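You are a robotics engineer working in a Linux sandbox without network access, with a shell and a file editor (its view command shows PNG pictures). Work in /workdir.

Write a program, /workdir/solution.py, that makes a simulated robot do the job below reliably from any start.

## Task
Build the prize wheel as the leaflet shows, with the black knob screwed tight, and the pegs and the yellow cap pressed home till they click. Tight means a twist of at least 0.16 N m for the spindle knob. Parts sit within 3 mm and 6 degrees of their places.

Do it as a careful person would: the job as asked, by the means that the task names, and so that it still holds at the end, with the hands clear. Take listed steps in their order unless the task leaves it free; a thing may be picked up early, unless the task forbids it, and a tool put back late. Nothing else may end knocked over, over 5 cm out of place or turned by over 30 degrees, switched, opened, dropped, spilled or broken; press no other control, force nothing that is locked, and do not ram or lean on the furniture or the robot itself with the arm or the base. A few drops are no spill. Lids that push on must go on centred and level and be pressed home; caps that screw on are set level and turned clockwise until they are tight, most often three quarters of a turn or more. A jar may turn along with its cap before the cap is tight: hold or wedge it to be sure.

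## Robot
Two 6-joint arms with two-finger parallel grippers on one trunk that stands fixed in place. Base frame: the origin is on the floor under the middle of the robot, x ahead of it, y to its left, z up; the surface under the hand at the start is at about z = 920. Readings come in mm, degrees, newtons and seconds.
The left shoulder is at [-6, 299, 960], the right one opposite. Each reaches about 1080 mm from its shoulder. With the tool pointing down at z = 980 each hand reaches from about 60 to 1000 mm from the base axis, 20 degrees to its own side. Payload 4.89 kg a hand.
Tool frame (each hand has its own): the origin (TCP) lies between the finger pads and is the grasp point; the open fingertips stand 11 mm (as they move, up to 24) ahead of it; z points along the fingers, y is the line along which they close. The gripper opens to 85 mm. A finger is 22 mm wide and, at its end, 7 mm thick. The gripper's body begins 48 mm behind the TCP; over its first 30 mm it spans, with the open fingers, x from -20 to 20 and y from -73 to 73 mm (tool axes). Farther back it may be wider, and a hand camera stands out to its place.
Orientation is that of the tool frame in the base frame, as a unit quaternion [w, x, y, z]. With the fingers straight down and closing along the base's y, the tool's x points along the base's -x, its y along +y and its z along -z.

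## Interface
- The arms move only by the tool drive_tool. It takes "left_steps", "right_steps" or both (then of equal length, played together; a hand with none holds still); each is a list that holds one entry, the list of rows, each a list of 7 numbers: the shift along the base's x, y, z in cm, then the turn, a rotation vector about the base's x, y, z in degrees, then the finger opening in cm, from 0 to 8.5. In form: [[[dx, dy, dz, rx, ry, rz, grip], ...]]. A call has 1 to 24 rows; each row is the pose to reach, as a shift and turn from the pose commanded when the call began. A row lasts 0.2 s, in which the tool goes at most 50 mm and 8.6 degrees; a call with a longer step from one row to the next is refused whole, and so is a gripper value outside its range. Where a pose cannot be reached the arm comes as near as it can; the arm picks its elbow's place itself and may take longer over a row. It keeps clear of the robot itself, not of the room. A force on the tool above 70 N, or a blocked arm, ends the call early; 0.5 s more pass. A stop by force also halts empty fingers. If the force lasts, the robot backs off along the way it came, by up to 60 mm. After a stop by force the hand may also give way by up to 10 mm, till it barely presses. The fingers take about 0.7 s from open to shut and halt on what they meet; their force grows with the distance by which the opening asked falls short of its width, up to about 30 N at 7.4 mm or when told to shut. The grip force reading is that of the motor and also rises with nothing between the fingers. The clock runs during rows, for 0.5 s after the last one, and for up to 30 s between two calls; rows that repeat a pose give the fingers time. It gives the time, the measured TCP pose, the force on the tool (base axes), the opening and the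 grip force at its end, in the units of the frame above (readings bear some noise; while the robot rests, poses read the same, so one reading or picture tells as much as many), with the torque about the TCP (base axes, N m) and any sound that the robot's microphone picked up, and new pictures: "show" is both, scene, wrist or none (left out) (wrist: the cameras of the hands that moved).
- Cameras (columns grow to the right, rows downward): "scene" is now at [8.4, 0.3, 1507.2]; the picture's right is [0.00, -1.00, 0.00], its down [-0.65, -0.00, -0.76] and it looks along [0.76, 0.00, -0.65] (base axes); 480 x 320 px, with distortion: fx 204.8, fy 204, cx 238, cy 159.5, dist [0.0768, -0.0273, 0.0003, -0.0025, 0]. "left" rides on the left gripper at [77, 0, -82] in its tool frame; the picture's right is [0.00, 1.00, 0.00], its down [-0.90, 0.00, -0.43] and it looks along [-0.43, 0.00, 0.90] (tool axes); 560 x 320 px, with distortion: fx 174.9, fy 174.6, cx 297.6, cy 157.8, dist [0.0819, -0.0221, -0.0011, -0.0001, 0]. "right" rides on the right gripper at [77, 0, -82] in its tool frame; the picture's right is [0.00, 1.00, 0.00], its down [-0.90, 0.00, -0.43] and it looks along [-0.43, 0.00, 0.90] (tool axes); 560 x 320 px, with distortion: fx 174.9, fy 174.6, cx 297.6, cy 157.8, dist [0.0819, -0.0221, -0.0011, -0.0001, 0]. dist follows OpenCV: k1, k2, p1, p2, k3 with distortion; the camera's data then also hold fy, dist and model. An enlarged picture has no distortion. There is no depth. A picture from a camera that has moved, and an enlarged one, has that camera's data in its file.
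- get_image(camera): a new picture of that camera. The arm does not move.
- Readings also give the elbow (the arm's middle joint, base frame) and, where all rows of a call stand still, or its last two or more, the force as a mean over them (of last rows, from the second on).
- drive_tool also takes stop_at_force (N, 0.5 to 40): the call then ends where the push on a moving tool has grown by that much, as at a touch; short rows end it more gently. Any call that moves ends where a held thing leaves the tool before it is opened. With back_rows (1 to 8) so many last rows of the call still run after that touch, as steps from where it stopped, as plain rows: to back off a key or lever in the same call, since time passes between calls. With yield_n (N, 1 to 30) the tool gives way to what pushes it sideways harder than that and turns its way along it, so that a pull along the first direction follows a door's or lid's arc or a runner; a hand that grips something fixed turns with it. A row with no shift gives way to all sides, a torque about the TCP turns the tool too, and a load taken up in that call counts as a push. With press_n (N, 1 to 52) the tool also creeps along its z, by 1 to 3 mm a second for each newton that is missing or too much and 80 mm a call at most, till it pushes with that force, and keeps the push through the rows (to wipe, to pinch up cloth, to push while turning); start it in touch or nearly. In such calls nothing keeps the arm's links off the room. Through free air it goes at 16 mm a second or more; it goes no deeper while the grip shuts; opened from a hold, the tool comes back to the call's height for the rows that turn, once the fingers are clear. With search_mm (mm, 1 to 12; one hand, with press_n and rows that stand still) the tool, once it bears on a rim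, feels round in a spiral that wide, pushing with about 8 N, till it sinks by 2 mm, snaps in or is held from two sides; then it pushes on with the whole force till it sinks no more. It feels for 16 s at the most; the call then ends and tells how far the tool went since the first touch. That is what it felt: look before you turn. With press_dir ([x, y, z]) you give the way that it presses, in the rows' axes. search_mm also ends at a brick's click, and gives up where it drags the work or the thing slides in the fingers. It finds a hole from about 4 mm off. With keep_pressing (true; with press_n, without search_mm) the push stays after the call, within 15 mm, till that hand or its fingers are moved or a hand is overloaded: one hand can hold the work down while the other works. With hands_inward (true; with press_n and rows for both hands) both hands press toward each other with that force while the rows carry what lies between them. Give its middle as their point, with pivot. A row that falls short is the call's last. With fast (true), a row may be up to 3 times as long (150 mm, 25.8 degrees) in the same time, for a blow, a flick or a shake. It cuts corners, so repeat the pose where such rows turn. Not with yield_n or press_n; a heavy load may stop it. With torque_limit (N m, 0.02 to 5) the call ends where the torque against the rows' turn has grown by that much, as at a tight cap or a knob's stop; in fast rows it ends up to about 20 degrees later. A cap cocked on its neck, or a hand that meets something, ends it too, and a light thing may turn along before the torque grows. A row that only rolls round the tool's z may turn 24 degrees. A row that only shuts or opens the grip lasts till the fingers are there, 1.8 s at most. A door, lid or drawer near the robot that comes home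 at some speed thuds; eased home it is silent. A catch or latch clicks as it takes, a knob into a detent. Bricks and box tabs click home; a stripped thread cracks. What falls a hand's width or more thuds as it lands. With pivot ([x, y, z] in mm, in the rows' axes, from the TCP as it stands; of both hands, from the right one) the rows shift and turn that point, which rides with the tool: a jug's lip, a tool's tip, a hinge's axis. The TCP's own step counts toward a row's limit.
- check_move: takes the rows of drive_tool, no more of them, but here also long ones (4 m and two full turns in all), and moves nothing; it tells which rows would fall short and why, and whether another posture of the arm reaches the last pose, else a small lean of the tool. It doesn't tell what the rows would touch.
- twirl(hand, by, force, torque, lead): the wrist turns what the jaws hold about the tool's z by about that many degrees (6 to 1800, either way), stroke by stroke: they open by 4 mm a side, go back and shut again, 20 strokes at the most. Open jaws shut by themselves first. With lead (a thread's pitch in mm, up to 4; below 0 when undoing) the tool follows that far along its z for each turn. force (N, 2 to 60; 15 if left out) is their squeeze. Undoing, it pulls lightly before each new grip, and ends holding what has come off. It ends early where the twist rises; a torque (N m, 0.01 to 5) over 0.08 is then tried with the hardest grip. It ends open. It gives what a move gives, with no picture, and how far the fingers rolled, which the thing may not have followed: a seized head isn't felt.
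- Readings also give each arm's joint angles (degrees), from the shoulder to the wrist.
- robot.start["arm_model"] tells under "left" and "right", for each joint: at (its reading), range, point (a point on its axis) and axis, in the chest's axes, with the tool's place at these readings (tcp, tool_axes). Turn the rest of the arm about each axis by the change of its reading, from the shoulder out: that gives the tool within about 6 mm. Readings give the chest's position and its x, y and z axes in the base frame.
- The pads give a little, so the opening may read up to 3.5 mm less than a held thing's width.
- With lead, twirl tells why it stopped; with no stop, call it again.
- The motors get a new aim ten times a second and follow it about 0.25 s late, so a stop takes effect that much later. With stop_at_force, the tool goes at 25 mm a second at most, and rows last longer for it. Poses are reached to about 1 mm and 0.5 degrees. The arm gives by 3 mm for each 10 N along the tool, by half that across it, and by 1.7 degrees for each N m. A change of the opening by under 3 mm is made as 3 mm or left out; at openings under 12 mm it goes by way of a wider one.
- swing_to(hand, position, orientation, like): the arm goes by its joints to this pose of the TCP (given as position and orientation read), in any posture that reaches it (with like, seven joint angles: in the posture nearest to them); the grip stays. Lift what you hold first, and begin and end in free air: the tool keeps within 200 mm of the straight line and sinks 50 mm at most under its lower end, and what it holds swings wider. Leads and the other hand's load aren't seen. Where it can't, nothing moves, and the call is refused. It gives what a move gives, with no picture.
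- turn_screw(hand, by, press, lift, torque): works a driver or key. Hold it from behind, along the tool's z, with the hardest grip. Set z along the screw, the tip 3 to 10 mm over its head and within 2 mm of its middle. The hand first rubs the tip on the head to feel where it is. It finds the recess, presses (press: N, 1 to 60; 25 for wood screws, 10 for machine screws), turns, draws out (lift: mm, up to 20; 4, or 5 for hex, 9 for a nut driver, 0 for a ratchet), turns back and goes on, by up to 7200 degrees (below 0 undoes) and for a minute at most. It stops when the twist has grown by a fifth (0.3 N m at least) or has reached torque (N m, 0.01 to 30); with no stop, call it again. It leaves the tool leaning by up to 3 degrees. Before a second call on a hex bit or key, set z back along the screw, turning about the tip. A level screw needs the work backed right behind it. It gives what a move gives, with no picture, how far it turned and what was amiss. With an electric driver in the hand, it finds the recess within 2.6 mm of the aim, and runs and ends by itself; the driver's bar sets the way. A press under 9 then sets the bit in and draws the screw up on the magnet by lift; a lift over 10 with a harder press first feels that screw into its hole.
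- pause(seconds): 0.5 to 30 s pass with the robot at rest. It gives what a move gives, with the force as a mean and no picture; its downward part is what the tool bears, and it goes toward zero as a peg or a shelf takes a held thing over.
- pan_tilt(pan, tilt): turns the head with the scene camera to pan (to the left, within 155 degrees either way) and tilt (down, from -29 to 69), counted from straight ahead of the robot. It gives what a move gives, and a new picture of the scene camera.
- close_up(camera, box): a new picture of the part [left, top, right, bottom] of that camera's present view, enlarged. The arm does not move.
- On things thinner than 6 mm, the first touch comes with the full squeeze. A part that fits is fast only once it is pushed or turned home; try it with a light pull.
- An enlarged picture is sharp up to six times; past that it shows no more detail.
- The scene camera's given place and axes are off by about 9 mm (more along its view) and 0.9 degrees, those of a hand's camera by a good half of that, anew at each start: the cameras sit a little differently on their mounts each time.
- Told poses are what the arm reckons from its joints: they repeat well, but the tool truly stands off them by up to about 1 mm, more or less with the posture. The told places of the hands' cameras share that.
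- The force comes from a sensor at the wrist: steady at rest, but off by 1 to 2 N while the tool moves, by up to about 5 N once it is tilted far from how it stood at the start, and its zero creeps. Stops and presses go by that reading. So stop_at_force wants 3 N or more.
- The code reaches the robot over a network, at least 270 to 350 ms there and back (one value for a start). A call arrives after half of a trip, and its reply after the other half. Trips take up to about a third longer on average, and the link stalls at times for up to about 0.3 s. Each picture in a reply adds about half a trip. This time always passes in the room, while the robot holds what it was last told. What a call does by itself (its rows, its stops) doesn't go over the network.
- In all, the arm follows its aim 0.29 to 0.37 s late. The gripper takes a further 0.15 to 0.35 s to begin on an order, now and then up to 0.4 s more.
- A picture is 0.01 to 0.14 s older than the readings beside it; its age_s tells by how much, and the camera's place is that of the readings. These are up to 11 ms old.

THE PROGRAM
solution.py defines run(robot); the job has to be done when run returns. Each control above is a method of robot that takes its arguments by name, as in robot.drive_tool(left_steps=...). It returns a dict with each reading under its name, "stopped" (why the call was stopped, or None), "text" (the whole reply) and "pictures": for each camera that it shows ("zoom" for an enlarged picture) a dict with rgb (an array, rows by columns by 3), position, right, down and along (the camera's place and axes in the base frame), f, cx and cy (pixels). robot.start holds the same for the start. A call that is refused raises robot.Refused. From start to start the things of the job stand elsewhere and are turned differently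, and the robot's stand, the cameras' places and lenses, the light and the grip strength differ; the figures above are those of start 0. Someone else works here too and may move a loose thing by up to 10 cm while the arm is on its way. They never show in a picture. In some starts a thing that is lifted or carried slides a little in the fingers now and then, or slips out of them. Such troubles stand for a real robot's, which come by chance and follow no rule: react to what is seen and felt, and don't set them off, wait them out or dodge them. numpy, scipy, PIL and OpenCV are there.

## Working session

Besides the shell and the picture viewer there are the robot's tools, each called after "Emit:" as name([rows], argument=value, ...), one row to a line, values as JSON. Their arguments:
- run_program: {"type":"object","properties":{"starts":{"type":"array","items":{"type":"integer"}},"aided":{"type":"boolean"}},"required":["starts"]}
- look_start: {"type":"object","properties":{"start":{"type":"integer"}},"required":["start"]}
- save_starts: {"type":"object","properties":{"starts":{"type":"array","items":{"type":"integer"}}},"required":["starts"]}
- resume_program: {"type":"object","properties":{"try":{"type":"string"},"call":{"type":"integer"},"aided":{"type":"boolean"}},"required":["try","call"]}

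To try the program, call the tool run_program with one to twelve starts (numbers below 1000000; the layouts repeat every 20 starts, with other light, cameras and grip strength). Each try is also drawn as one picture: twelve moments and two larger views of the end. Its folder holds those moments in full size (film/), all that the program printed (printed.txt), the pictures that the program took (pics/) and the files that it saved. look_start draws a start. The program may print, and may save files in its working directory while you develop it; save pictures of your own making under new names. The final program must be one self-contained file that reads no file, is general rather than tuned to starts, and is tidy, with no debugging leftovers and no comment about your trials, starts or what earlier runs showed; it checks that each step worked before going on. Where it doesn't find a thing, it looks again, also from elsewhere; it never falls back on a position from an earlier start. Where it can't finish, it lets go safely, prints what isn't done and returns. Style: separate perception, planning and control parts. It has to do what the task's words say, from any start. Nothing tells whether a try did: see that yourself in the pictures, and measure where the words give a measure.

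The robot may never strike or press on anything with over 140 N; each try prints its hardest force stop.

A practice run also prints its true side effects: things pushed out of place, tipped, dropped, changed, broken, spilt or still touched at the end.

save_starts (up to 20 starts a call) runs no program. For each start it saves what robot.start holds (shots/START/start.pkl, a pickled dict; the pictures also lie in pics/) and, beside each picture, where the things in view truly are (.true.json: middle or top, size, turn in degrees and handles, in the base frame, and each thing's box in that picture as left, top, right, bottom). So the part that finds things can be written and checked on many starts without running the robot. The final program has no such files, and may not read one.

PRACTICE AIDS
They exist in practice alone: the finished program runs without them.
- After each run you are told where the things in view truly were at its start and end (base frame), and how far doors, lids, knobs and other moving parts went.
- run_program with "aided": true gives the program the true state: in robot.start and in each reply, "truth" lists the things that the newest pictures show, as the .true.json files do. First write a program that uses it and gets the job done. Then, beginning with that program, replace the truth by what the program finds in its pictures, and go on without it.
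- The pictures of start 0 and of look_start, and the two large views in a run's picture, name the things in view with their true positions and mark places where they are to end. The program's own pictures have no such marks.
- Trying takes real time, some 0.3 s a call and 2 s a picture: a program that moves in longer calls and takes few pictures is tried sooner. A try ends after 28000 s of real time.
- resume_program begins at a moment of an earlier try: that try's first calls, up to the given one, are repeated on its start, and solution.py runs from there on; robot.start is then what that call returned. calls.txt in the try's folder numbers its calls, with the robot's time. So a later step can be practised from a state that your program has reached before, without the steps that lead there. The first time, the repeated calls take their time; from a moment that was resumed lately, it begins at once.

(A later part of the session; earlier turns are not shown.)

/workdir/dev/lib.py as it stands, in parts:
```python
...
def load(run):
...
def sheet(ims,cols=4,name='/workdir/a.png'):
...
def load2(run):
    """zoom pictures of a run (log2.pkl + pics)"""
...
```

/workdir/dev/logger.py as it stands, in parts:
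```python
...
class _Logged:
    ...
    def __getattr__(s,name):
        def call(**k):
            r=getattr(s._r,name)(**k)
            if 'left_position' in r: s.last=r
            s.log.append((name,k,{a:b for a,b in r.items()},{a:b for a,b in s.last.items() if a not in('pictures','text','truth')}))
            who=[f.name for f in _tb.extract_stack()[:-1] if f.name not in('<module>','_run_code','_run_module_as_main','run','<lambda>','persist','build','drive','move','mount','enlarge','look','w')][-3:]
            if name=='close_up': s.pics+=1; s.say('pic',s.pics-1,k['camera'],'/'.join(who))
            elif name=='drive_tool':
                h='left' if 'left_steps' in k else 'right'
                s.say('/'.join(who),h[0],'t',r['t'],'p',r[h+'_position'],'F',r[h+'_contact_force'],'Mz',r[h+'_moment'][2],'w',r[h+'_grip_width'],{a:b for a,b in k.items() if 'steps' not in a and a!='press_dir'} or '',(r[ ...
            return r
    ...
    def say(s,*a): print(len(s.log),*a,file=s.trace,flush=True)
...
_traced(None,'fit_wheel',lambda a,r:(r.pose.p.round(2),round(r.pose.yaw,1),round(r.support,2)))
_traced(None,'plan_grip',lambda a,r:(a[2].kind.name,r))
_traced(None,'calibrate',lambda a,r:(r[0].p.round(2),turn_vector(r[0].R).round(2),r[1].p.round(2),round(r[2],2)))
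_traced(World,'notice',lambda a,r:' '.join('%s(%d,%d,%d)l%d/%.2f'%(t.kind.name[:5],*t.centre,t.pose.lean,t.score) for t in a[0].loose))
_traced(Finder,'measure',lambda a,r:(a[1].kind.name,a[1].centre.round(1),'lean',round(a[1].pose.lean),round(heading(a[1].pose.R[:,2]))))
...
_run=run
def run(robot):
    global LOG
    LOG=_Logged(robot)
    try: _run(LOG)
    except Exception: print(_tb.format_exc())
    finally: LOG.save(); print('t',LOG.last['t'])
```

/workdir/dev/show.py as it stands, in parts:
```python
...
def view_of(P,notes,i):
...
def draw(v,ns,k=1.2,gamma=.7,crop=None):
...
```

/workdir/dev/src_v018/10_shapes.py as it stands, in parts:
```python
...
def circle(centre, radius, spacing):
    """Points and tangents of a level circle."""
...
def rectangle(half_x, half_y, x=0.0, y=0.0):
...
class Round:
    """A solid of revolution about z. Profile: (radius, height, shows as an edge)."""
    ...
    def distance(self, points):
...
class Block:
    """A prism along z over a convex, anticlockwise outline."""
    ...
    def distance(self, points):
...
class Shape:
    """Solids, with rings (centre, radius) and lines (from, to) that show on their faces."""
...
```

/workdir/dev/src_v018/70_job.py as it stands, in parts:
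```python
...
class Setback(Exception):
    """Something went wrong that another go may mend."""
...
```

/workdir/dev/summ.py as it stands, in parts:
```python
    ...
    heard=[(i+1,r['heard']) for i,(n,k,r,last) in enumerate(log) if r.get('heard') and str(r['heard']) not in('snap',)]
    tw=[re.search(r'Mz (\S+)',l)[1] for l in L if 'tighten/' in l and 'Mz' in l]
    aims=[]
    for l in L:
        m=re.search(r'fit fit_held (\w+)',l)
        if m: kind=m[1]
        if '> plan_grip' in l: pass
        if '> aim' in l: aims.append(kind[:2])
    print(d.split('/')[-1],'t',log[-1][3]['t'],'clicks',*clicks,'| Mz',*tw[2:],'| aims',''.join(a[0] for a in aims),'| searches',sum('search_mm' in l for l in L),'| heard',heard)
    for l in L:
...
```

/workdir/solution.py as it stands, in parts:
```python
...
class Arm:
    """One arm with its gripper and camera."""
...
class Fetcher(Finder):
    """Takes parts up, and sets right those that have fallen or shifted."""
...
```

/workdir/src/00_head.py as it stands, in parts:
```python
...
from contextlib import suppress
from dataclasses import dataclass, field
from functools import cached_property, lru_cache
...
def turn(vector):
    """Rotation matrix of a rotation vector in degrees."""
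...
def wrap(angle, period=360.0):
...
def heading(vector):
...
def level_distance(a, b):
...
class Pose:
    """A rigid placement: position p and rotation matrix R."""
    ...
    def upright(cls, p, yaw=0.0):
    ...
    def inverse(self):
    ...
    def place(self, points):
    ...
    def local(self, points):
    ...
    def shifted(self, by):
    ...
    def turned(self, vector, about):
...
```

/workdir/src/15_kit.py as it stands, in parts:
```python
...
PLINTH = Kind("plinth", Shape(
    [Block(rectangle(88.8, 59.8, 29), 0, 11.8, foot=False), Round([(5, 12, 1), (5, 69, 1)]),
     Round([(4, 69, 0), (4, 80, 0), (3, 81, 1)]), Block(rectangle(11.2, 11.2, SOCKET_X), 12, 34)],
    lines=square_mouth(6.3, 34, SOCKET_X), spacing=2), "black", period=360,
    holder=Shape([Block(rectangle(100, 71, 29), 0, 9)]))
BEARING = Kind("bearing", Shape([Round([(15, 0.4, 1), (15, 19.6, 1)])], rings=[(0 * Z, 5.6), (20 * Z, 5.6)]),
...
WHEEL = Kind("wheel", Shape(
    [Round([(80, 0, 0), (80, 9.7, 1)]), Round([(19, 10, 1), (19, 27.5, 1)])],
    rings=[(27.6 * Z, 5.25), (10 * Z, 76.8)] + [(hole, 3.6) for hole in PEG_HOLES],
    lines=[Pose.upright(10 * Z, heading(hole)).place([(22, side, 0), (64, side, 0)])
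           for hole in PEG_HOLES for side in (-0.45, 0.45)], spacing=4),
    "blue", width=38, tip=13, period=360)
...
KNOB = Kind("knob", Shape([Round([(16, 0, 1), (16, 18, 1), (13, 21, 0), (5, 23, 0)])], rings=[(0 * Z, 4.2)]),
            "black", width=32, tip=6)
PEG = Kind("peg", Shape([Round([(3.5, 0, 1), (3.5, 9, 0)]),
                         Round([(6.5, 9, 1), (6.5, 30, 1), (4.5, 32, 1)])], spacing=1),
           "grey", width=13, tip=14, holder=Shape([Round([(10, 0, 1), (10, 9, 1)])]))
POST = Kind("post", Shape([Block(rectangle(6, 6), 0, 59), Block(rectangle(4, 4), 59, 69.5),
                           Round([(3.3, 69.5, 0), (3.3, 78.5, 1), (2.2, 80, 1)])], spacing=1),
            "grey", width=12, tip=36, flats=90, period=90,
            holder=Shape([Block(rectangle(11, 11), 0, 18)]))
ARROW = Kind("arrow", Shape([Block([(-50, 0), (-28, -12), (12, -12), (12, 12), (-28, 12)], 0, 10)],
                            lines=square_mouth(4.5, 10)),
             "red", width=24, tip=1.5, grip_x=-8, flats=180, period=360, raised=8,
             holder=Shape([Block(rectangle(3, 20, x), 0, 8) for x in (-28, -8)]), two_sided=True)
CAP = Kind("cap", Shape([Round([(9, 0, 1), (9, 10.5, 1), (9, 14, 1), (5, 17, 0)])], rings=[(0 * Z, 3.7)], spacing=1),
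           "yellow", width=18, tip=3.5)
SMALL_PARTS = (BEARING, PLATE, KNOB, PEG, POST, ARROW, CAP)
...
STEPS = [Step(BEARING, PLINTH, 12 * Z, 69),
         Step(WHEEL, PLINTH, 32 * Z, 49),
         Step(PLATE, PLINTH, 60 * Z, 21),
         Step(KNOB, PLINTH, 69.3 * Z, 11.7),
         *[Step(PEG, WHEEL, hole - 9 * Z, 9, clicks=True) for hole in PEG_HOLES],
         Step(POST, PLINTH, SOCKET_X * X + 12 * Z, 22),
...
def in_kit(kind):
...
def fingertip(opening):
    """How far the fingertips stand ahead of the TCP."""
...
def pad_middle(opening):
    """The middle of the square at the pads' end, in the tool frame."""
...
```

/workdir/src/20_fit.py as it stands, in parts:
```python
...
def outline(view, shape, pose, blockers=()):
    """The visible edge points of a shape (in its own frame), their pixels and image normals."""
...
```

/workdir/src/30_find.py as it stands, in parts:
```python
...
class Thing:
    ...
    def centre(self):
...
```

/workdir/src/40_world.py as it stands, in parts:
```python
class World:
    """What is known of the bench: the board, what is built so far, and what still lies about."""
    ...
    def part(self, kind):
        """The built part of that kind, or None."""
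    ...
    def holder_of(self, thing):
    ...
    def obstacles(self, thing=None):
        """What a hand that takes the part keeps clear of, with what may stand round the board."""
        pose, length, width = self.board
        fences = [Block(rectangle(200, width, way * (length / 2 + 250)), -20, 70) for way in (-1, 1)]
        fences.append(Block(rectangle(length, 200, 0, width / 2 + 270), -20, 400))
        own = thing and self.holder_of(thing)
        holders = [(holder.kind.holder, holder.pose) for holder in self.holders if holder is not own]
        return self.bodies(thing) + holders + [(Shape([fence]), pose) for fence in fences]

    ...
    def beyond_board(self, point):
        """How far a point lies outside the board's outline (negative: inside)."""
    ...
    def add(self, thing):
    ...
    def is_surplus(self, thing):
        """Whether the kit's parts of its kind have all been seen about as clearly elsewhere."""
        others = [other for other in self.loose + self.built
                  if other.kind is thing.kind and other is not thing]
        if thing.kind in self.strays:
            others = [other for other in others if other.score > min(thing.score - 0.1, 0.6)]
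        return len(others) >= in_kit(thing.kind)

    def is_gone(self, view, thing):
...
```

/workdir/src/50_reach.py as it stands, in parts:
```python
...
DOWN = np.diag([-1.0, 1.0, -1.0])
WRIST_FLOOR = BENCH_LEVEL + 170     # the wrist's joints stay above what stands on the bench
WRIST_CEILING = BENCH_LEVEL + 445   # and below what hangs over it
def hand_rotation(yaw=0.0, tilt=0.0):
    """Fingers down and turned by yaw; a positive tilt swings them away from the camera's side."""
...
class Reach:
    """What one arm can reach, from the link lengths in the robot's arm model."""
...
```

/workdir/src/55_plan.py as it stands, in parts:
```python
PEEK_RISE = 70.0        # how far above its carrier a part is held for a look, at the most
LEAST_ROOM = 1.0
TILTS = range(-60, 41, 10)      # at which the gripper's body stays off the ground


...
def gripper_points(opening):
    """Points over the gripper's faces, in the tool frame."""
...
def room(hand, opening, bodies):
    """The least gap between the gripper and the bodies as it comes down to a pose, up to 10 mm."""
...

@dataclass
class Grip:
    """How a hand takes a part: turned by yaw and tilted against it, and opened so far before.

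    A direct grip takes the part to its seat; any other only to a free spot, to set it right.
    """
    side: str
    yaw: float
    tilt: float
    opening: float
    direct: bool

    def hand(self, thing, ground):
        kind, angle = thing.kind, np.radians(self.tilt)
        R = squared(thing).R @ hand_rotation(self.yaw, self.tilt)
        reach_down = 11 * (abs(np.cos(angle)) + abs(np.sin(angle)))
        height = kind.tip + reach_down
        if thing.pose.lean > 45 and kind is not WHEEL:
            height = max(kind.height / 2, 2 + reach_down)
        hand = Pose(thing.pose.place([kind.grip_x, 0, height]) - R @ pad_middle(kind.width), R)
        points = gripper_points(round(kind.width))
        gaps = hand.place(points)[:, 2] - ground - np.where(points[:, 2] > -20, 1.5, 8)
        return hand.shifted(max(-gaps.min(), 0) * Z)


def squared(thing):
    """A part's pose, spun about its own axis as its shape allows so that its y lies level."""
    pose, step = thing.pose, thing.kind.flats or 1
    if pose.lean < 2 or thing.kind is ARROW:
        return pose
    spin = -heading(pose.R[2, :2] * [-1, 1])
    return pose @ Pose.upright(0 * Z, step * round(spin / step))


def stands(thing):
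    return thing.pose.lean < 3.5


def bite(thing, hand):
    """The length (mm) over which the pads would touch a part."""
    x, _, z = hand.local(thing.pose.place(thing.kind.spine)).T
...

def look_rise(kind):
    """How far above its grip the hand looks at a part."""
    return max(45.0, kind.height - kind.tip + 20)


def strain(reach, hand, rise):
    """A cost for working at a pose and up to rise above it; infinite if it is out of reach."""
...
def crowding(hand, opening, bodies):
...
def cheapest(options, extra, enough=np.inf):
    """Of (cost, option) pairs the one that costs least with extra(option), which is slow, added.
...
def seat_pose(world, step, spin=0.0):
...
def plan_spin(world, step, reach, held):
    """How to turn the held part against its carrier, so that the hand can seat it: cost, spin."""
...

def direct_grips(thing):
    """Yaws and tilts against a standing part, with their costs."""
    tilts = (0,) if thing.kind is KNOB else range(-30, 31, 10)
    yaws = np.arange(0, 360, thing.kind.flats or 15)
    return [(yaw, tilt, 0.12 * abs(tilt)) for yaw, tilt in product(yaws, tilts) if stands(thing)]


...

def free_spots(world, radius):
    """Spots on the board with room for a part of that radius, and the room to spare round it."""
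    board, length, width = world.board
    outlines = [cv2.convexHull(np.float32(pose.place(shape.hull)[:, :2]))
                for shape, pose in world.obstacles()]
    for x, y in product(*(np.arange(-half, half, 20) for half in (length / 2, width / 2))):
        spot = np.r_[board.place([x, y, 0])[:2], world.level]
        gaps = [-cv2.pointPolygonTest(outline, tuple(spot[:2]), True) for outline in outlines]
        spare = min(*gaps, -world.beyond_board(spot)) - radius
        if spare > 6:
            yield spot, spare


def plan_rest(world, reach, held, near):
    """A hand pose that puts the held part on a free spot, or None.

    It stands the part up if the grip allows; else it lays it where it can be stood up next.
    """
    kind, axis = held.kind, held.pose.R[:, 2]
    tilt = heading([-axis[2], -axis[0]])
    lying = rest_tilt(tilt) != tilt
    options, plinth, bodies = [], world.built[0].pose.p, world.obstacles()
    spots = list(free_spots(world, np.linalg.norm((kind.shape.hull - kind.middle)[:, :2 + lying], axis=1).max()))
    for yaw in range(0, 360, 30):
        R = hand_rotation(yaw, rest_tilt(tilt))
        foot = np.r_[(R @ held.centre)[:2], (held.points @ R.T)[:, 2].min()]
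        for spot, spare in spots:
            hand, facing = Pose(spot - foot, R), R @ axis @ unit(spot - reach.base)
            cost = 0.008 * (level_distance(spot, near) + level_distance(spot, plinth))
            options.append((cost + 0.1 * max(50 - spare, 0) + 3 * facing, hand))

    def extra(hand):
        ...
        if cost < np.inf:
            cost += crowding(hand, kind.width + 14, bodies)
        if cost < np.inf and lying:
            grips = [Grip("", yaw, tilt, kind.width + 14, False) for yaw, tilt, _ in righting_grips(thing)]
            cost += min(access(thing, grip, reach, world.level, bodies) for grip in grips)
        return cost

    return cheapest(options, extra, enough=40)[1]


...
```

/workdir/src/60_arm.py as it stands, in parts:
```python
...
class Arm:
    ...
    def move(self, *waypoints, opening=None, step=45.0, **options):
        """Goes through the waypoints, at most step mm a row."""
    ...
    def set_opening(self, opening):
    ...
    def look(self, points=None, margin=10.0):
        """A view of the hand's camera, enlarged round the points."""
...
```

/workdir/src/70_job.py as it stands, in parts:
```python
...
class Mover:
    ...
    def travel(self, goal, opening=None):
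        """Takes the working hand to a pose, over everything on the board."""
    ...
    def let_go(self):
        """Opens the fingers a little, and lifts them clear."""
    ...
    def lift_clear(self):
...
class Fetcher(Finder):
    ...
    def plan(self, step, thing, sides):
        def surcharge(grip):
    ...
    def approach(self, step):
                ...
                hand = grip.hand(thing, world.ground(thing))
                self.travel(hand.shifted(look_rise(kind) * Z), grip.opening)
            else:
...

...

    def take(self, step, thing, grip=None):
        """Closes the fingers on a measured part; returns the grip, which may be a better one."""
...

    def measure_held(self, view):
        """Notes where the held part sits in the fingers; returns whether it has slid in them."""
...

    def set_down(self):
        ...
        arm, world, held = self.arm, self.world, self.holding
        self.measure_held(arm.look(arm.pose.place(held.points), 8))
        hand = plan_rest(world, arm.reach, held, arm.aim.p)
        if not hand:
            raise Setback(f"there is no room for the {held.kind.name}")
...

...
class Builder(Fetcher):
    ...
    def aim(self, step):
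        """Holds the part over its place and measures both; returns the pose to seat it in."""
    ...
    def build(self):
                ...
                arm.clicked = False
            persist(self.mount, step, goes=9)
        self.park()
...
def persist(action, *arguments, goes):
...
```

View /workdir/a.png

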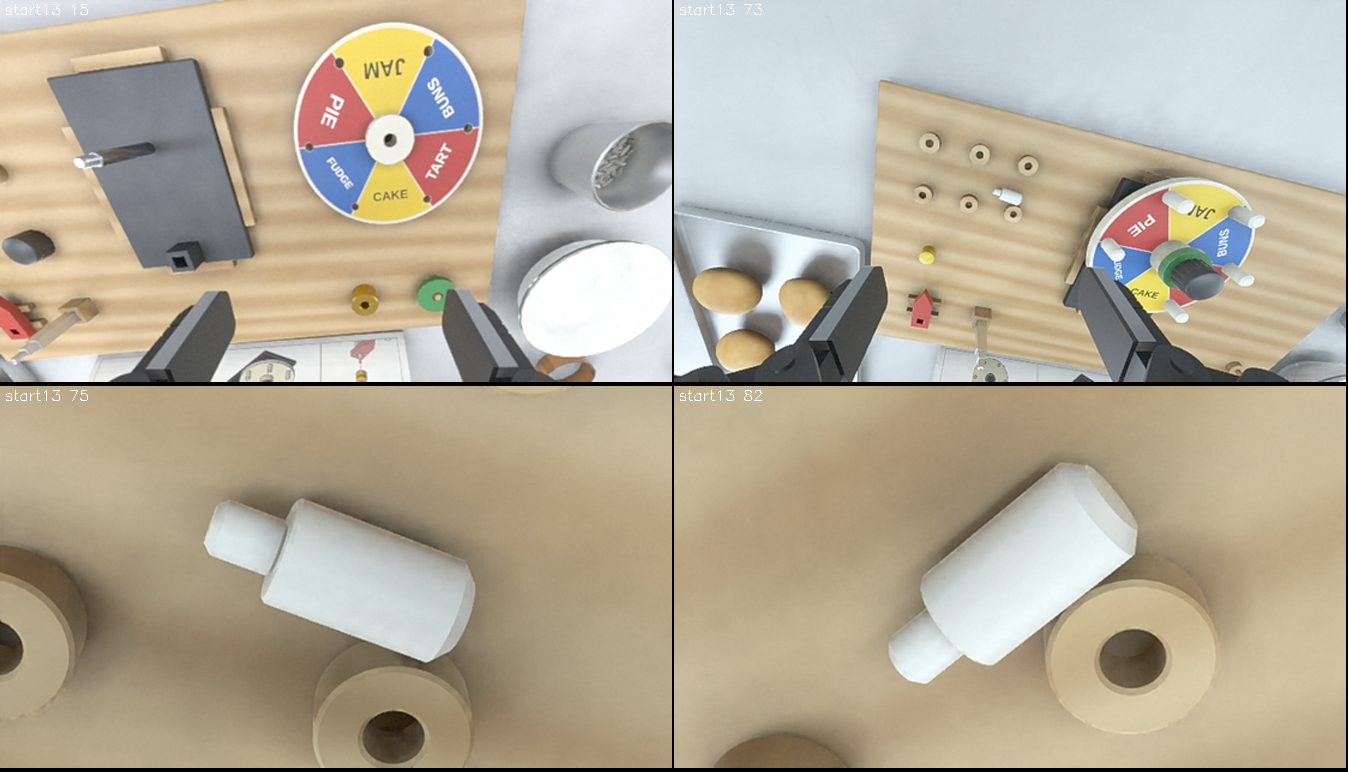

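```bash
cd /workdir; python - <<'EOF'
p='src/55_plan.py'; s=open(p).read()
a=s.index('@dataclass\nclass Grip'); b=s.index('def look_rise')
s=s[:a]+'''@dataclass
class Grip:
    """How a hand takes a part: turned by yaw, tilted, and shifted along its own x against it.

    A direct grip takes the part to its seat; any other only to a free spot, to set it right.
    """
    yaw: float
    tilt: float
    shift: float = 0.0
    direct: bool = False
    endwise: bool = False       # whether it takes a lying part by its two ends
    side: str = ""
    gap: float = 7.0            # beside each finger as the hand comes down

    def width(self, kind):
        return kind.height if self.endwise else kind.width

    def opening(self, kind):
        return self.width(kind) + 2 * self.gap

    def rotation(self, thing):
        R = squared(thing).R
        return (R @ turn(-90 * Y) @ turn(90 * Z) if self.endwise else R) @ hand_rotation(self.yaw, self.tilt)

    def hand(self, thing, ground):
        kind, R, angle = thing.kind, self.rotation(thing), np.radians(self.tilt)
        reach_down = 11 * (abs(np.cos(angle)) + abs(np.sin(angle)))
        height = kind.tip + reach_down
        if thing.pose.lean > 45 and kind is not WHEEL:
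            height = kind.height / 2 if self.endwise else max(kind.height / 2, 2 + reach_down)
        pads = pad_middle(self.width(kind)) - self.shift * X
        hand = Pose(thing.pose.place([kind.grip_x, 0, height]) - R @ pads, R)
        points = gripper_points(round(self.width(kind)))
        gaps = hand.place(points)[:, 2] - ground - np.where(points[:, 2] > -20, TIP_CLEARANCE, 8)
        return hand.shifted(max(-gaps.min(), 0) * Z)


def squared(thing):
    """A part's pose, spun about its own axis as its shape allows so that its y lies level."""
    pose, step = thing.pose, thing.kind.flats or 1
    if pose.lean < 2 or thing.kind is ARROW:
        return pose
    spin = -heading(pose.R[2, :2] * [-1, 1])
    return pose @ Pose.upright(0 * Z, step * round(spin / step))


def stands(thing):
    return thing.pose.lean < 3.5


def bite(thing, hand, width):
    """The length (mm) of a part's spine that would lie well within the pads."""
    x, _, z = hand.local(thing.pose.place(thing.kind.spine)).T
    margin = 2.5 * np.linalg.norm(np.cross(thing.pose.R[:, 2], hand.R[:, 2]))
    return int(((np.abs(x) < 11) & (z < fingertip(width) - margin) & (z > fingertip(width) - 36)).sum())


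def by_its_ends(held):
    return abs(held.R[1, 2]) > 0.7


def between_pads(kind, held):
    """A part's pose in the tool frame once the pads have centred and squared it."""
    axis, pads = held.R[:, 2], pad_middle(kind.width)
    held = held.turned(np.degrees(np.cross(axis, axis * (Y if by_its_ends(held) else X + Z))), pads)
    if kind.flats:
        held = held.turned(wrap(heading(held.R[1, [1, 0]] * [1, -1]), 90) * held.R[:, 2], held.p)
    return held.shifted(-held.place(kind.height / 2 * Z)[1] * Y)


'''+s[b:]
a=s.index('def direct_grips'); b=s.index('def free_spots')
s=s[:a]+'''def yaws(kind):
    return np.arange(0, 360, kind.flats or 15)


def direct_grips(thing):
    """Grips for a standing part, with their costs."""
    tilts = (0,) if thing.kind is KNOB else range(-30, 31, 10)
    return [(0.12 * abs(tilt), Grip(yaw, tilt, direct=True))
            for yaw, tilt in product(yaws(thing.kind), tilts) if stands(thing)]


def from_above(thing, grips):
    """Those of the grips in which the hand comes from above, with their costs."""
    found = []
    for grip in grips:
        R = grip.rotation(thing)
        slant, steepness = np.degrees(np.arcsin(np.clip([abs(R[2, 1]), -R[2, 2]], -1, 1)))
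        if slant < 25 and steepness > 28:
            off_plumb = np.array([90 - steepness, rest_tilt(grip.tilt)])
            found.append((0.2 * (slant + abs(grip.shift)) + off_plumb @ off_plumb / 900, grip))
    return found


def righting_grips(thing):
    """Grips for a part in any pose that let the hand stand it up, with their costs."""
    return from_above(thing, [Grip(*way) for way in product(yaws(thing.kind), TILTS)])


def freeing_grips(thing):
    """Grips that at least let the hand lay a part elsewhere, with their costs."""
    ways = product(yaws(thing.kind), range(-140, 131, 10), (0, -7, 7, -20, 20))
    grips = [Grip(*way) for way in ways]
    if not thing.kind.period and abs(thing.pose.lean - 90) < 25:
        grips += [Grip(*way, endwise=True) for way in product((0, 180), TILTS, (0, -4, 4, -7, 7))]
    return from_above(thing, grips)


def rest_tilt(tilt):
    """The hand's tilt as it puts down a part against which it is tilted by so much."""
    return tilt if TILTS[0] - 5 < tilt < TILTS[-1] + 5 else tilt - 90 * np.sign(tilt)


def access(thing, grip, reach, ground, bodies):
    """A cost for getting at a part with a grip; infinite if that can't be done."""
    kind, hand = thing.kind, grip.hand(thing, ground)
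    length = bite(thing, hand, grip.width(kind))
    cost = strain(reach, hand, look_rise(kind) + 25) + 0.4 * max(8 - length, 0)
    if length < 4 or cost == np.inf:
        return np.inf
    return cost + crowding(hand, grip.opening(kind), bodies)


def plan_grip(world, step, thing, reaches, surcharge):
    """The best grip for a part, or None. surcharge(grip) adds to a grip's cost."""
    kind, bodies, ground = thing.kind, world.obstacles(thing), world.ground(thing)
    seatings = {}

    def extra(grip):
        reach = reaches[grip.side]
        cost = access(thing, grip, reach, ground, bodies)
        if cost == np.inf or not grip.direct:
            return cost
        key = (grip.side, grip.tilt, grip.yaw if kind.period else 0)
        if key not in seatings:
            held = grip.hand(thing, ground).inverse() @ thing.pose
            seatings[key] = plan_spin(world, step, reach, held)[0]
        return cost + seatings[key]

    for ways in (direct_grips, righting_grips, freeing_grips):
        options = []
        for side, (cost, way), gap in product(reaches, ways(thing), (7.0, 3.5)):
            grip = replace(way, side=side, gap=gap)
            options.append((cost + 0.5 * (7 - gap) + surcharge(grip), grip))
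        grip = cheapest(options, extra)[1]
        if grip:
            return grip
    return None


'''+s[b:]
s=s.replace('''    tilt = heading([-axis[2], -axis[0]])
    lying = rest_tilt(tilt) != tilt
''','''    tilt = 90 if by_its_ends(held.pose) else heading([-axis[2], -axis[0]])
    lying = rest_tilt(tilt) != tilt
''')
s=s.replace('''def plan_rest(world, reach, held, near):''','''def plan_rest(world, reach, held, opening, near):''')
s=s.replace("cost += crowding(hand, kind.width + 14, bodies)","cost += crowding(hand, opening, bodies)")
s=s.replace('''            grips = [Grip("", yaw, tilt, kind.width + 14, False) for yaw, tilt, _ in righting_grips(thing)]
            cost += min(access(thing, grip, reach, world.level, bodies) for grip in grips)
''','''            cost += cheapest(righting_grips(thing),
                             lambda grip: access(thing, grip, reach, world.level, bodies), 1)[0]
''')
s=s.replace("LEAST_ROOM = 1.0\n","LEAST_ROOM = 1.0\nTIP_CLEARANCE = 1.0\n")
open(p,'w').write(s)

p='src/00_head.py'; s=open(p).read()
s=s.replace("from dataclasses import dataclass, field","from dataclasses import dataclass, field, replace")
open(p,'w').write(s)

p='src/40_world.py'; s=open(p).read()
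s=s.replace('''        others = [other for other in self.loose + self.built
                  if other.kind is thing.kind and other is not thing]
        if thing.kind in self.strays:
            others = [other for other in others if other.score > min(thing.score - 0.1, 0.6)]
        return len(others) >= in_kit(thing.kind)
''','''        others = [other for other in self.loose + self.built
                  if other.kind is thing.kind and other is not thing
                  and other.score > min(thing.score - 0.1, 0.6)]
        return len(others) >= in_kit(thing.kind)
''')
s=s.replace('''        own = thing and self.holder_of(thing)
''','''        if thing and thing.centre[2] < self.level:
            fences.append(Block(rectangle(length / 2, width / 2), -20, 0))
        own = thing and self.holder_of(thing)
''')
open(p,'w').write(s)

p='src/70_job.py'; s=open(p).read()
s=s.replace("self.travel(hand.shifted(look_rise(kind) * Z), grip.opening)","self.travel(hand.shifted(look_rise(kind) * Z), grip.opening(kind))")
a=s.index('    def take('); b=s.index('    def measure_held')
s=s[:a]+'''    def reach_for(self, thing, grip, ground):
        """Lowers the open fingers round a part; close over the ground they go by touch."""
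        arm, hand, opening = self.arm, grip.hand(thing, ground), grip.opening(thing.kind)
        tips, shut_tips = (hand.place(gripper_points(round(width)))[:, 2].min()
                           for width in (opening, grip.width(thing.kind)))
        self.travel(hand.shifted((thing.points[:, 2].max() + 6 - tips) * Z), opening)
        overshoot = tips - ground + 2.5 if shut_tips < ground + 2 else 0.0
        if arm.move(hand.shifted(-overshoot * Z), step=3.0 if overshoot else 5.0, stop_at_force=5.0):
            if arm.pose.p[2] > hand.p[2] + 2.5:
                self.lift_clear()
                raise Setback(f"the fingers met something on the way to the {thing.kind.name}")
            arm.move(Pose([*hand.p[:2], arm.pose.p[2] + TIP_CLEARANCE + tips - shut_tips], hand.R))

    def take(self, step, thing, grip=None):
        """Closes the fingers on a measured part; returns the grip, which may be a better one."""
        arm, world, kind = self.arm, self.world, step.kind
        ground, bodies = world.ground(thing), world.obstacles(thing)
        if not (grip and grip.direct and stands(thing)
                and crowding(grip.hand(thing, ground), grip.opening(kind), bodies) < 3):
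            grip = self.plan(step, thing, [arm.side])
        if not grip:
            raise Setback(f"the {kind.name} is out of reach or hemmed in")
        self.failed.append(grip)
        self.reach_for(thing, grip, ground)
        arm.set_opening(0.0)
        world.loose.remove(thing)
        if abs(arm.width - grip.width(kind)) > 4.5:
            self.let_go()
            raise Setback(f"the fingers have missed the {kind.name}")
        self.failed.pop()
        self.holding = Thing(kind, between_pads(kind, arm.pose.inverse() @ thing.pose))
        self.held_width, self.held_at = arm.width, arm.pose.p
        return grip

'''+s[b:]
s=s.replace('''        self.measure_held(arm.look(arm.pose.place(held.points), 8))
        hand = plan_rest(world, arm.reach, held, arm.aim.p)
''','''        if not by_its_ends(held.pose):
            self.measure_held(arm.look(arm.pose.place(held.points), 8))
        hand = plan_rest(world, arm.reach, held, arm.width + 14, arm.aim.p)
''')
s=s.replace("persist(self.mount, step, goes=9)","persist(self.mount, step, goes=12)")
open(p,'w').write(s)
EOF
cat > dev/t12.py <<'EOF'
import glob,pickle,time,sys
exec(''.join(open(f).read() for f in sorted(glob.glob('/workdir/src/*.py'))))
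np.set_printoptions(suppress=True,legacy='1.25')
st,log,notes=pickle.load(open('/workdir/runs/021_start0/log2.pkl','rb'))
reaches={s:Reach(st['arm_model'][s],np.array(st['chest position'])) for s in ('left','right')}
K={k.name:k for k in (PLINTH,WHEEL)+SMALL_PARTS}
def scene(W,npegs=2):
    w=World(); w.level=940.; W=np.array([*W,940.]); S=W+[-15,-205,0]
    w.board=(Pose.upright(W+[60,-205,0],-90),630,340)
    pl=Thing(PLINTH,Pose(S)); w.built=[pl]; w.holders=[Thing(PLINTH,Pose(S))]
    for step in STEPS[:4+npegs]: w.built.append(Thing(step.kind,seat_pose(w,step),carrier=w.part(step.carrier)))
    spots=[(x,y) for x in (-10,-65) for y in (-365,-415,-465)]
    for i,o in enumerate(spots):
        w.holders.append(Thing(PEG,Pose(W+[*o,0])))
        if i>npegs: w.loose.append(Thing(PEG,Pose(W+[*o,0])))
    for k,o in ((CAP,(65,-450)),(POST,(150,-365)),(ARROW,(165,-445))): w.add(Thing(k,Pose(W+[*o,k.raised])))
    return w,W
def lying(kind,at,hd,z,lean=90):
    R=turn(hd*Z)@turn(lean*Y); pose=Pose(np.r_[at,0]-R@kind.middle,R); return pose.shifted((z-pose.place(kind.shape.hull)[:,2].min())*Z)
if __name__=='__main__':
    rng=np.random.default_rng(int(sys.argv[1])); kind=K[sys.argv[2]]; step=next(s for s in STEPS if s.kind is kind); res=Counter(); T=[]
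    for n in range(int(sys.argv[3])):
        w,W=scene((rng.choice([608,658,708]),rng.choice([157,257,357])),rng.integers(0,6))
        def free(p): return min(sh.distance(po.local(p.place(np.vstack([kind.shape.hull,kind.spine+kind.width/2*Y,kind.spine-kind.width/2*Y])))).min() for sh,po in w.obstacles())>0.2
        while True:
            onwheel=rng.random()<.25
            at=W[:2]+([-15,-205]+rng.uniform(-55,55,2) if onwheel else [rng.uniform(-100,100),rng.uniform(-480,-280)]); hd=rng.uniform(0,360)
            p=lying(kind,at,hd,982 if onwheel else 940)
            if free(p): break
        d=np.cross(p.R[:,2],Z)
        for _ in range(rng.integers(0,80)):
            q=p.shifted(d)
            if not free(q) or w.beyond_board(q.place(kind.middle))>-2 or (onwheel and level_distance(q.place(kind.middle),w.built[0].pose.p)>75): break
            p=q
        th=Thing(kind,p); w.loose.append(th); t0=time.time()
        g=plan_grip(w,step,th,reaches,lambda g:0); t1=time.time()
        tier=None if not g else 'end' if g.endwise else 'right' if g.tilt in TILTS and not g.shift else 'lay'
        r=None
        if g:
            hand=g.hand(th,w.ground(th)); held=Thing(kind,between_pads(kind,hand.inverse()@p)); w.loose.remove(th)
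            r=plan_rest(w,reaches[g.side],held,g.width(kind)+14,hand.p)
        res[onwheel,tier,r and round((r@held.pose).lean)]+=1; T.append((t1-t0,time.time()-t1))
        if not r: print(W,(th.centre-W).round(),round(hd),g)
    print(res,np.max(T,0).round(1),np.mean(T,0).round(1))
EOF
cd dev; python t12.py 0 peg 50 & python t12.py 1 peg 50; wait
```

```text
[708. 257. 940.] [  75. -361.    6.] 94 Grip(yaw=180, tilt=-60, shift=0.0, direct=False, endwise=False, side='left', gap=7.0)
[658. 157. 940.] [  98. -399.    6.] 174 Grip(yaw=180, tilt=-60, shift=0.0, direct=False, endwise=False, side='right', gap=7.0)
[708. 357. 940.] [  17. -343.    6.] 76 Grip(yaw=180, tilt=-60, shift=0.0, direct=False, endwise=False, side='left', gap=7.0)
[708. 357. 940.] [  47. -345.    6.] 155 Grip(yaw=180, tilt=-60, shift=0.0, direct=False, endwise=False, side='left', gap=7.0)
[658. 257. 940.] [ 110. -348.    6.] 111 Grip(yaw=180, tilt=-60, shift=0.0, direct=False, endwise=False, side='left', gap=7.0)
[608. 257. 940.] [  40. -357.    6.] 220 Grip(yaw=180, tilt=-60, shift=0.0, direct=False, endwise=False, side='right', gap=7.0)
[608. 157. 940.] [  49. -353.    6.] 304 Grip(yaw=180, tilt=-60, shift=0.0, direct=False, endwise=False, side='right', gap=7.0)
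[608. 157. 940.] [ -93. -320.    6.] 22 Grip(yaw=180, tilt=-60, shift=0.0, direct=False, endwise=False, side='left', gap=7.0)
[708. 257. 940.] [   9. -190.   48.] 330 None
[658. 257. 940.] [  15. -287.    6.] 165 None
[708. 357. 940.] [  51. -240.   48.] 88 Grip(yaw=180, tilt=-60, shift=0.0, direct=False, endwise=False, side='left', gap=7.0)
[608. 357. 940.] [  56. -387.    6.] 159 Grip(yaw=180, tilt=-60, shift=0.0, direct=False, endwise=False, side='left', gap=7.0)
[608. 257. 940.] [  75. -409.    6.] 127 Grip(yaw=180, tilt=-60, shift=0.0, direct=False, endwise=False, side='right', gap=7.0)
Counter({(False, 'right', 0): 11, (False, 'end', 90): 10, (False, 'right', None): 10, (True, 'end', 90): 5, (False, 'lay', 90): 5, (True, 'right', 0): 4, (True, 'lay', 90): 2, (True, None, None): 1, (False, None, None): 1, (True, 'right', None): 1}) [3.2 1.2] [0.9 0.7]
[658. 357. 940.] [  74. -290.    6.] 140 None
[708. 257. 940.] [ -44. -222.   48.] 71 None
[608. 257. 940.] [ 100. -286.    6.] 166 None
[708. 357. 940.] [   5. -184.   48.] 348 None
[658. 357. 940.] [ 105. -321.    6.] 111 Grip(yaw=180, tilt=-60, shift=0.0, direct=False, endwise=False, side='left', gap=7.0)
[708. 157. 940.] [-108. -322.    6.] 292 Grip(yaw=180, tilt=-60, shift=0.0, direct=False, endwise=False, side='right', gap=7.0)
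[608. 357. 940.] [  92. -468.    6.] 347 Grip(yaw=180, tilt=-60, shift=0.0, direct=False, endwise=False, side='right', gap=7.0)
[708. 157. 940.] [  19. -361.    6.] 31 Grip(yaw=180, tilt=-60, shift=0.0, direct=False, endwise=False, side='right', gap=7.0)
[708. 357. 940.] [  27. -330.    6.] 81 Grip(yaw=180, tilt=-60, shift=0.0, direct=False, endwise=False, side='left', gap=3.5)
[658. 257. 940.] [ 108. -289.    6.] 153 None
[608. 357. 940.] [  52. -285.    6.] 171 None
[608. 357. 940.] [  85. -412.    6.] 34 Grip(yaw=180, tilt=-60, shift=0.0, direct=False, endwise=False, side='left', gap=7.0)
[708. 157. 940.] [  57. -288.    6.] 210 None
[658. 257. 940.] [ -21. -173.   48.] 59 None
Counter({(False, 'end', 90): 12, (False, 'lay', 90): 10, (False, 'right', 0): 8, (False, 'right', None): 6, (False, None, None): 5, (True, None, None): 3, (True, 'lay', 90): 3, (True, 'right', 0): 2, (True, 'end', 90): 1}) [3.8 1.1] [1.2 0.7]
```

```bash
cd /workdir/dev; sed -i 's/^WRIST_FLOOR = BENCH_LEVEL + 170 /WRIST_FLOOR = BENCH_LEVEL + 155 /' ../src/50_reach.py; cat > t13.py <<'EOF'
from t12 import *
for W,at,hd,z in [((608,257),(100,-286),166,940),((658,257),(-44,-222),71,982),((658,257),(15,-287),165,940)]:
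    w,W=scene(W,3); th=Thing(PEG,lying(PEG,W[:2]+at,hd,z)); w.loose.append(th); print(at,w.ground(th))
    for c,g in freeing_grips(th):
        if not g.endwise or g.tilt not in (0,20,-20) or abs(g.shift)!=7: continue
        g=replace(g,gap=3.5); hand=g.hand(th,w.ground(th))
        print('  ',g.yaw,g.tilt,g.shift,(hand.p-W).round(),hand.R[:,2].round(2),'bite',bite(th,hand,32),'room',sorted((round(room(hand,39,[b]),1),next((k.name for k in K.values() if b[0] in (k.shape,k.holder)),'fence')) for b in w.obstacles(th))[:2],[round(strain(r,hand,70),1) for r in reaches.values()])
EOF
python t13.py
```

```text
(100, -286) 940.0
   0 -20 -7 [  97. -296.   26.] [ 0.08  0.33 -0.94] bite 0 room [(-0.1, 'plinth'), (7.7, 'plinth')] [4.2, 4.0]
   0 -20 7 [ 101. -284.   26.] [ 0.08  0.33 -0.94] bite 21 room [(-3.5, 'plinth'), (-2.6, 'plinth')] [3.9, 4.0]
   0 0 -7 [  98. -293.   24.] [ 0.  0. -1.] bite 21 room [(-0.3, 'plinth'), (6.8, 'wheel')] [3.8, 4.0]
   0 0 7 [ 102. -279.   24.] [ 0.  0. -1.] bite 21 room [(-3.5, 'plinth'), (-2.7, 'plinth')] [3.8, 4.0]
   0 20 -7 [  99. -288.   26.] [-0.08 -0.33 -0.94] bite 21 room [(0.8, 'plinth'), (2.5, 'wheel')] [3.8, 4.4]
   0 20 7 [ 103. -276.   26.] [-0.08 -0.33 -0.94] bite 0 room [(-3.7, 'plinth'), (-0.8, 'wheel')] [3.8, 4.9]
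   180 -20 -7 [ 103. -276.   26.] [-0.08 -0.33 -0.94] bite 0 room [(-3.7, 'plinth'), (-0.8, 'wheel')] [3.9, 4.3]
   180 -20 7 [  99. -288.   26.] [-0.08 -0.33 -0.94] bite 21 room [(0.8, 'plinth'), (2.5, 'wheel')] [3.9, 3.8]
   180 0 -7 [ 102. -279.   24.] [ 0.  0. -1.] bite 21 room [(-3.5, 'plinth'), (-2.7, 'plinth')] [3.9, 3.5]
   180 0 7 [  98. -293.   24.] [ 0.  0. -1.] bite 21 room [(-0.3, 'plinth'), (6.8, 'wheel')] [4.0, 3.5]
   180 20 -7 [ 101. -284.   26.] [ 0.08  0.33 -0.94] bite 21 room [(-3.5, 'plinth'), (-2.6, 'plinth')] [4.2, 3.5]
   180 20 7 [  97. -296.   26.] [ 0.08  0.33 -0.94] bite 0 room [(-0.1, 'plinth'), (7.7, 'plinth')] [4.5, 3.5]
(-44, -222) 981.7
   0 -20 -7 [ -54. -219.   68.] [ 0.32 -0.11 -0.94] bite 0 room [(-4.3, 'wheel'), (-2.2, 'hub plate')] [inf, 3.9]
   0 -20 7 [ -42. -223.   68.] [ 0.32 -0.11 -0.94] bite 21 room [(-10.5, 'knob'), (-8.6, 'wheel')] [inf, 3.9]
   0 0 -7 [ -51. -220.   66.] [ 0.  0. -1.] bite 21 room [(-6.0, 'knob'), (-3.0, 'hub plate')] [inf, 3.9]
   0 0 7 [ -37. -224.   66.] [ 0.  0. -1.] bite 21 room [(-10.9, 'knob'), (-8.5, 'wheel')] [inf, 3.9]
   0 20 -7 [ -46. -221.   68.] [-0.32  0.11 -0.94] bite 21 room [(-11.4, 'knob'), (-2.8, 'hub plate')] [inf, 4.0]
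   0 20 7 [ -34. -225.   68.] [-0.32  0.11 -0.94] bite 0 room [(-11.1, 'knob'), (-8.5, 'wheel')] [inf, 4.0]
   180 -20 -7 [ -34. -225.   68.] [-0.32  0.11 -0.94] bite 0 room [(-11.1, 'knob'), (-8.5, 'wheel')] [2.8, 3.2]
   180 -20 7 [ -46. -221.   68.] [-0.32  0.11 -0.94] bite 21 room [(-11.4, 'knob'), (-2.8, 'hub plate')] [2.7, 3.2]
   180 0 -7 [ -37. -224.   66.] [ 0.  0. -1.] bite 21 room [(-10.9, 'knob'), (-8.5, 'wheel')] [2.8, 3.3]
   180 0 7 [ -51. -220.   66.] [ 0.  0. -1.] bite 21 room [(-6.0, 'knob'), (-3.0, 'hub plate')] [2.7, 3.2]
   180 20 -7 [ -42. -223.   68.] [ 0.32 -0.11 -0.94] bite 21 room [(-10.5, 'knob'), (-8.6, 'wheel')] [2.7, 3.3]
   180 20 7 [ -54. -219.   68.] [ 0.32 -0.11 -0.94] bite 0 room [(-4.3, 'wheel'), (-2.2, 'hub plate')] [2.7, 3.3]
(15, -287) 940.0
   0 -20 -7 [  12. -297.   26.] [ 0.09  0.33 -0.94] bite 0 room [(-4.4, 'wheel'), (0.2, 'plinth')] [3.6, 3.8]
   0 -20 7 [  16. -285.   26.] [ 0.09  0.33 -0.94] bite 21 room [(-4.6, 'wheel'), (-3.5, 'plinth')] [3.6, 3.9]
   0 0 -7 [  13. -294.   24.] [ 0.  0. -1.] bite 21 room [(-4.8, 'wheel'), (0.3, 'plinth')] [3.7, 3.9]
   0 0 7 [  17. -280.   24.] [ 0.  0. -1.] bite 21 room [(-4.8, 'wheel'), (-3.5, 'plinth')] [3.7, 3.9]
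   0 20 -7 [  14. -289.   26.] [-0.09 -0.33 -0.94] bite 21 room [(-4.8, 'wheel'), (-1.4, 'peg')] [3.7, 4.0]
   0 20 7 [  18. -277.   26.] [-0.09 -0.33 -0.94] bite 0 room [(-4.8, 'wheel'), (-3.7, 'plinth')] [3.7, 4.0]
   180 -20 -7 [  18. -277.   26.] [-0.09 -0.33 -0.94] bite 0 room [(-4.8, 'wheel'), (-3.7, 'plinth')] [3.8, 3.3]
   180 -20 7 [  14. -289.   26.] [-0.09 -0.33 -0.94] bite 21 room [(-4.8, 'wheel'), (1.4, 'plinth')] [3.8, 3.3]
   180 0 -7 [  17. -280.   24.] [ 0.  0. -1.] bite 21 room [(-4.8, 'wheel'), (-3.5, 'plinth')] [3.8, 3.3]
   180 0 7 [  13. -294.   24.] [ 0.  0. -1.] bite 21 room [(-4.8, 'wheel'), (0.3, 'plinth')] [3.9, 3.3]
   180 20 -7 [  16. -285.   26.] [ 0.09  0.33 -0.94] bite 21 room [(-4.6, 'wheel'), (-3.5, 'plinth')] [3.9, 3.4]
   180 20 7 [  12. -297.   26.] [ 0.09  0.33 -0.94] bite 0 room [(-4.4, 'wheel'), (0.2, 'plinth')] [3.9, 3.3]
```

```bash
cd /workdir; python - <<'EOF'
p='src/15_kit.py'; s=open(p).read()
s=s.replace('''    holder=Shape([Block(rectangle(100, 71, 29), 0, 9)]))''','''    holder=Shape([Block(rectangle(54, 71, 29), 0, 9), Block(rectangle(100, 36, 29), 0, 9)]))''')
s=s.replace('''Round([(3.5, 0, 1), (3.5, 9, 0)]),''','''Round([(3.5, 0, 1), (3.5, 9, 0)]),''')
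open(p,'w').write(s)
p='src/55_plan.py'; s=open(p).read()
s=s.replace('''        grips += [Grip(*way, endwise=True) for way in product((0, 180), TILTS, (0, -4, 4, -7, 7))]
''','''        ways = product((0, 15, 165, 180, 195, 345), TILTS, (0, -5, 5, -9, 9))
        grips += [Grip(*way, endwise=True) for way in ways]
''')
s=s.replace('''            found.append((0.2 * (slant + abs(grip.shift)) + off_plumb @ off_plumb / 900, grip))
''','''            askew = slant + abs(grip.shift) + grip.endwise * abs(wrap(grip.yaw, 180))
            found.append((0.2 * askew + off_plumb @ off_plumb / 900, grip))
''')
open(p,'w').write(s)
EOF
cd dev; cat > t14.py <<'EOF'
from show import *
st,P,log,notes=load2('022_start13'); ims=[]
pl=[n for n in notes if n['name']=='plinth'][0]['pose']
for i in (15,):
    v,ns=view_of(P,notes,i); im=draw(v,[],2.4)
    for u in outline(v,PLINTH.holder,Pose(*pl),[(PLINTH.shape,Pose(*pl))])[1]:
        q=(u+.5)*2.4-.5; cv2.circle(im,(int(q[0]*8),int(q[1]*8)),9,(0,255,255),-1,cv2.LINE_AA,3)
    ims.append(im[50:600,80:600])
sheet(ims,1)
EOF
python t14.py; python t12.py 0 peg 50 & python t12.py 1 peg 50; wait
```

```text
[658. 257. 940.] [  15. -287.    6.] 165 None
Counter({(False, 'right', 0): 21, (False, 'end', 90): 10, (True, 'end', 90): 7, (False, 'lay', 90): 5, (True, 'right', 0): 4, (True, 'lay', 90): 2, (False, None, None): 1}) [4.4 1.2] [1.1 0.6]
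[658. 257. 940.] [ -21. -173.   48.] 59 None
Counter({(False, 'end', 90): 16, (False, 'right', 0): 14, (False, 'lay', 90): 11, (True, 'end', 90): 4, (True, 'right', 0): 2, (True, 'lay', 90): 2, (True, None, None): 1}) [5.  1.1] [1.4 0.7]
```

View /workdir/a.png

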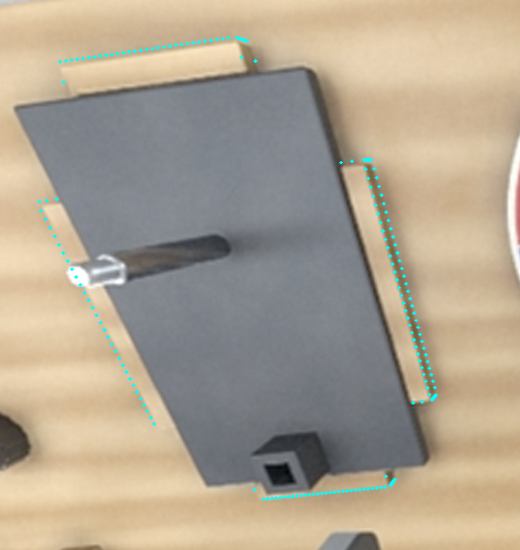

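```bash
cd /workdir; sed -i 's/rectangle(54, 71, 29), 0, 9), Block(rectangle(100, 36, 29)/rectangle(54, 70, 29), 0, 9), Block(rectangle(99, 36, 29)/' src/15_kit.py
cat > dev/inject.py <<'EOF'


# ---- development trouble injection
_P=dict(peg=.45,default=.4,limit=2,noclick=0.1,slide=0.05)
_count=Counter()
_get=_Logged.__getattr__
def _inj(s,name):
    call=_get(s,name)
    if name!='drive_tool': return call
    def f(**k):
        if not hasattr(_Logged,'rng'): _Logged.rng=np.random.default_rng(int(s.start['pictures']['scene']['rgb'].astype(np.int64).sum()))
        who=[x.name for x in _tb.extract_stack()]; held=BUILDER.holding; key=next(a for a in k if 'steps' in a); rows=k[key][0]; n=len(BUILDER.world.built)
        if held and 'travel' in who and len(rows)>5 and _count[n]<_P['limit'] and s.rng.random()<_P.get(held.kind.name,_P['default'])*(0.3 if _count[n] else 1):
            _count[n]+=1; at=s.rng.integers(0,len(rows)-2); wide=min(BUILDER.held_width+12,85)/10
            call(**{key:[[r if i<at else r[:6]+[wide] for i,r in enumerate(rows[:min(at+5,len(rows)-1)])]]})
            r=dict(call(**{key:[[[0,0,0,0,0,0,0]]]})); r['stopped']='the held thing left the tool'
            s.say('### DROP',held.kind.name,at,len(rows)); return r
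        return call(**k)
    return f
_Logged.__getattr__=_inj
_press=Arm.press
def _pr(self,force,**o):
    who=[x.name for x in _tb.extract_stack()]; n=len(BUILDER.world.built)
    if 'click_in' in who:
        if ('nc',n) not in _count: _count['nc',n]=int(LOG.rng.random()<_P['noclick'])
        if _count['nc',n] and force>14: LOG.say('### SOFT'); force=8
    return _press(self,force,**o)
Arm.press=_pr
_mh=Fetcher.measure_held
def _m(self,view):
    r=_mh(self,view)
    if 'aim' in [x.name for x in _tb.extract_stack()] and LOG.rng.random()<_P['slide']: LOG.say('### SLIDE'); return True
    return r
Fetcher.measure_held=_m
EOF
cat > mk.sh <<'EOF'
#!/bin/bash
cd /workdir; if [ "$1" = final ]; then cat src/*.py > solution.py; elif [ "$1" = inject ]; then cat src/*.py dev/logger.py dev/inject.py > solution.py; else cat src/*.py dev/logger.py > solution.py; fi; python -m py_compile solution.py && wc -l solution.py
EOF
python - <<'EOF'
p='/workdir/dev/logger.py'; s=open(p).read()
s=s.replace("'mount','enlarge','look','w')","'mount','enlarge','look','w','send','_b','f','_pr','_m','call')")
s=s.replace("lambda a,r:(a[2].kind.name,r)","lambda a,r:(a[2].kind.name,r and '%s y%d t%d s%d gap%.0f %s'%(r.side[0],r.yaw,r.tilt,r.shift,r.gap,'direct'*r.direct+'END'*r.endwise))")
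s=s.replace("""' '.join('%s(%d,%d,%d)l%d/%.2f'%(t.kind.name[:5],*t.centre,t.pose.lean,t.score) for t in a[0].loose))""","""' '.join('%s(%d,%d,%d)l%d/%.2f'%(t.kind.name[:5],*t.centre,t.pose.lean,t.score) for t in a[0].loose[::-1]))""")
s=s.replace("""    try: _run(LOG)
""","""    global print
    import builtins
    def print(*a,**k):
        if not str(a[0]).startswith('Setback'): builtins.print(*a,**k)
    try: _run(LOG)
""")
open(p,'w').write(s)
p='/workdir/dev/summ.py'; s=open(p).read()
s=s.replace("""    for l in L:
        if 'SETBACK' in l: print('    ',l)
""","""    ev=[re.sub(r'!!! SETBACK |### |the |has |out of the fingers','',l) for l in L if 'SETBACK' in l or '###' in l]
    ev=[e for i,e in enumerate(ev) if not ('slipped' in e and i and 'DROP' in ev[i-1]) and not ('SOFT' in e and i and 'SOFT' in ev[i-1])]
    if ev: print('    ',' | '.join(ev))
""").replace("if 'tighten/' in l and 'Mz' in l","if 'tighten/roll' in l and 'Mz' in l").replace("*tw[2:]","*tw").replace(",'| heard',heard)",",'| heard',[h for h in heard if h[1]!='thud'])")
open(p,'w').write(s)
EOF
./mk.sh inject; grep tighten runs/022_start17/trace.txt | cut -c1-200
```

```text
2387 solution.py
121 tighten/roll/send r t 283.3 p [642.6, 101.8, 1035.9] F [0.4, 0.8, 0.3] Mz -0.19 w 31.6 {'torque_limit': 0.27} the torque grew by the amount asked; the commanded pose is now the measured one 
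122 tighten/roll/send r t 284.6 p [642.6, 101.8, 1035.9] F [0.2, 1.0, -0.6] Mz -0.28 w 31.6 {'torque_limit': 0.1} the torque grew by the amount asked; the commanded pose is now the measured one 
```

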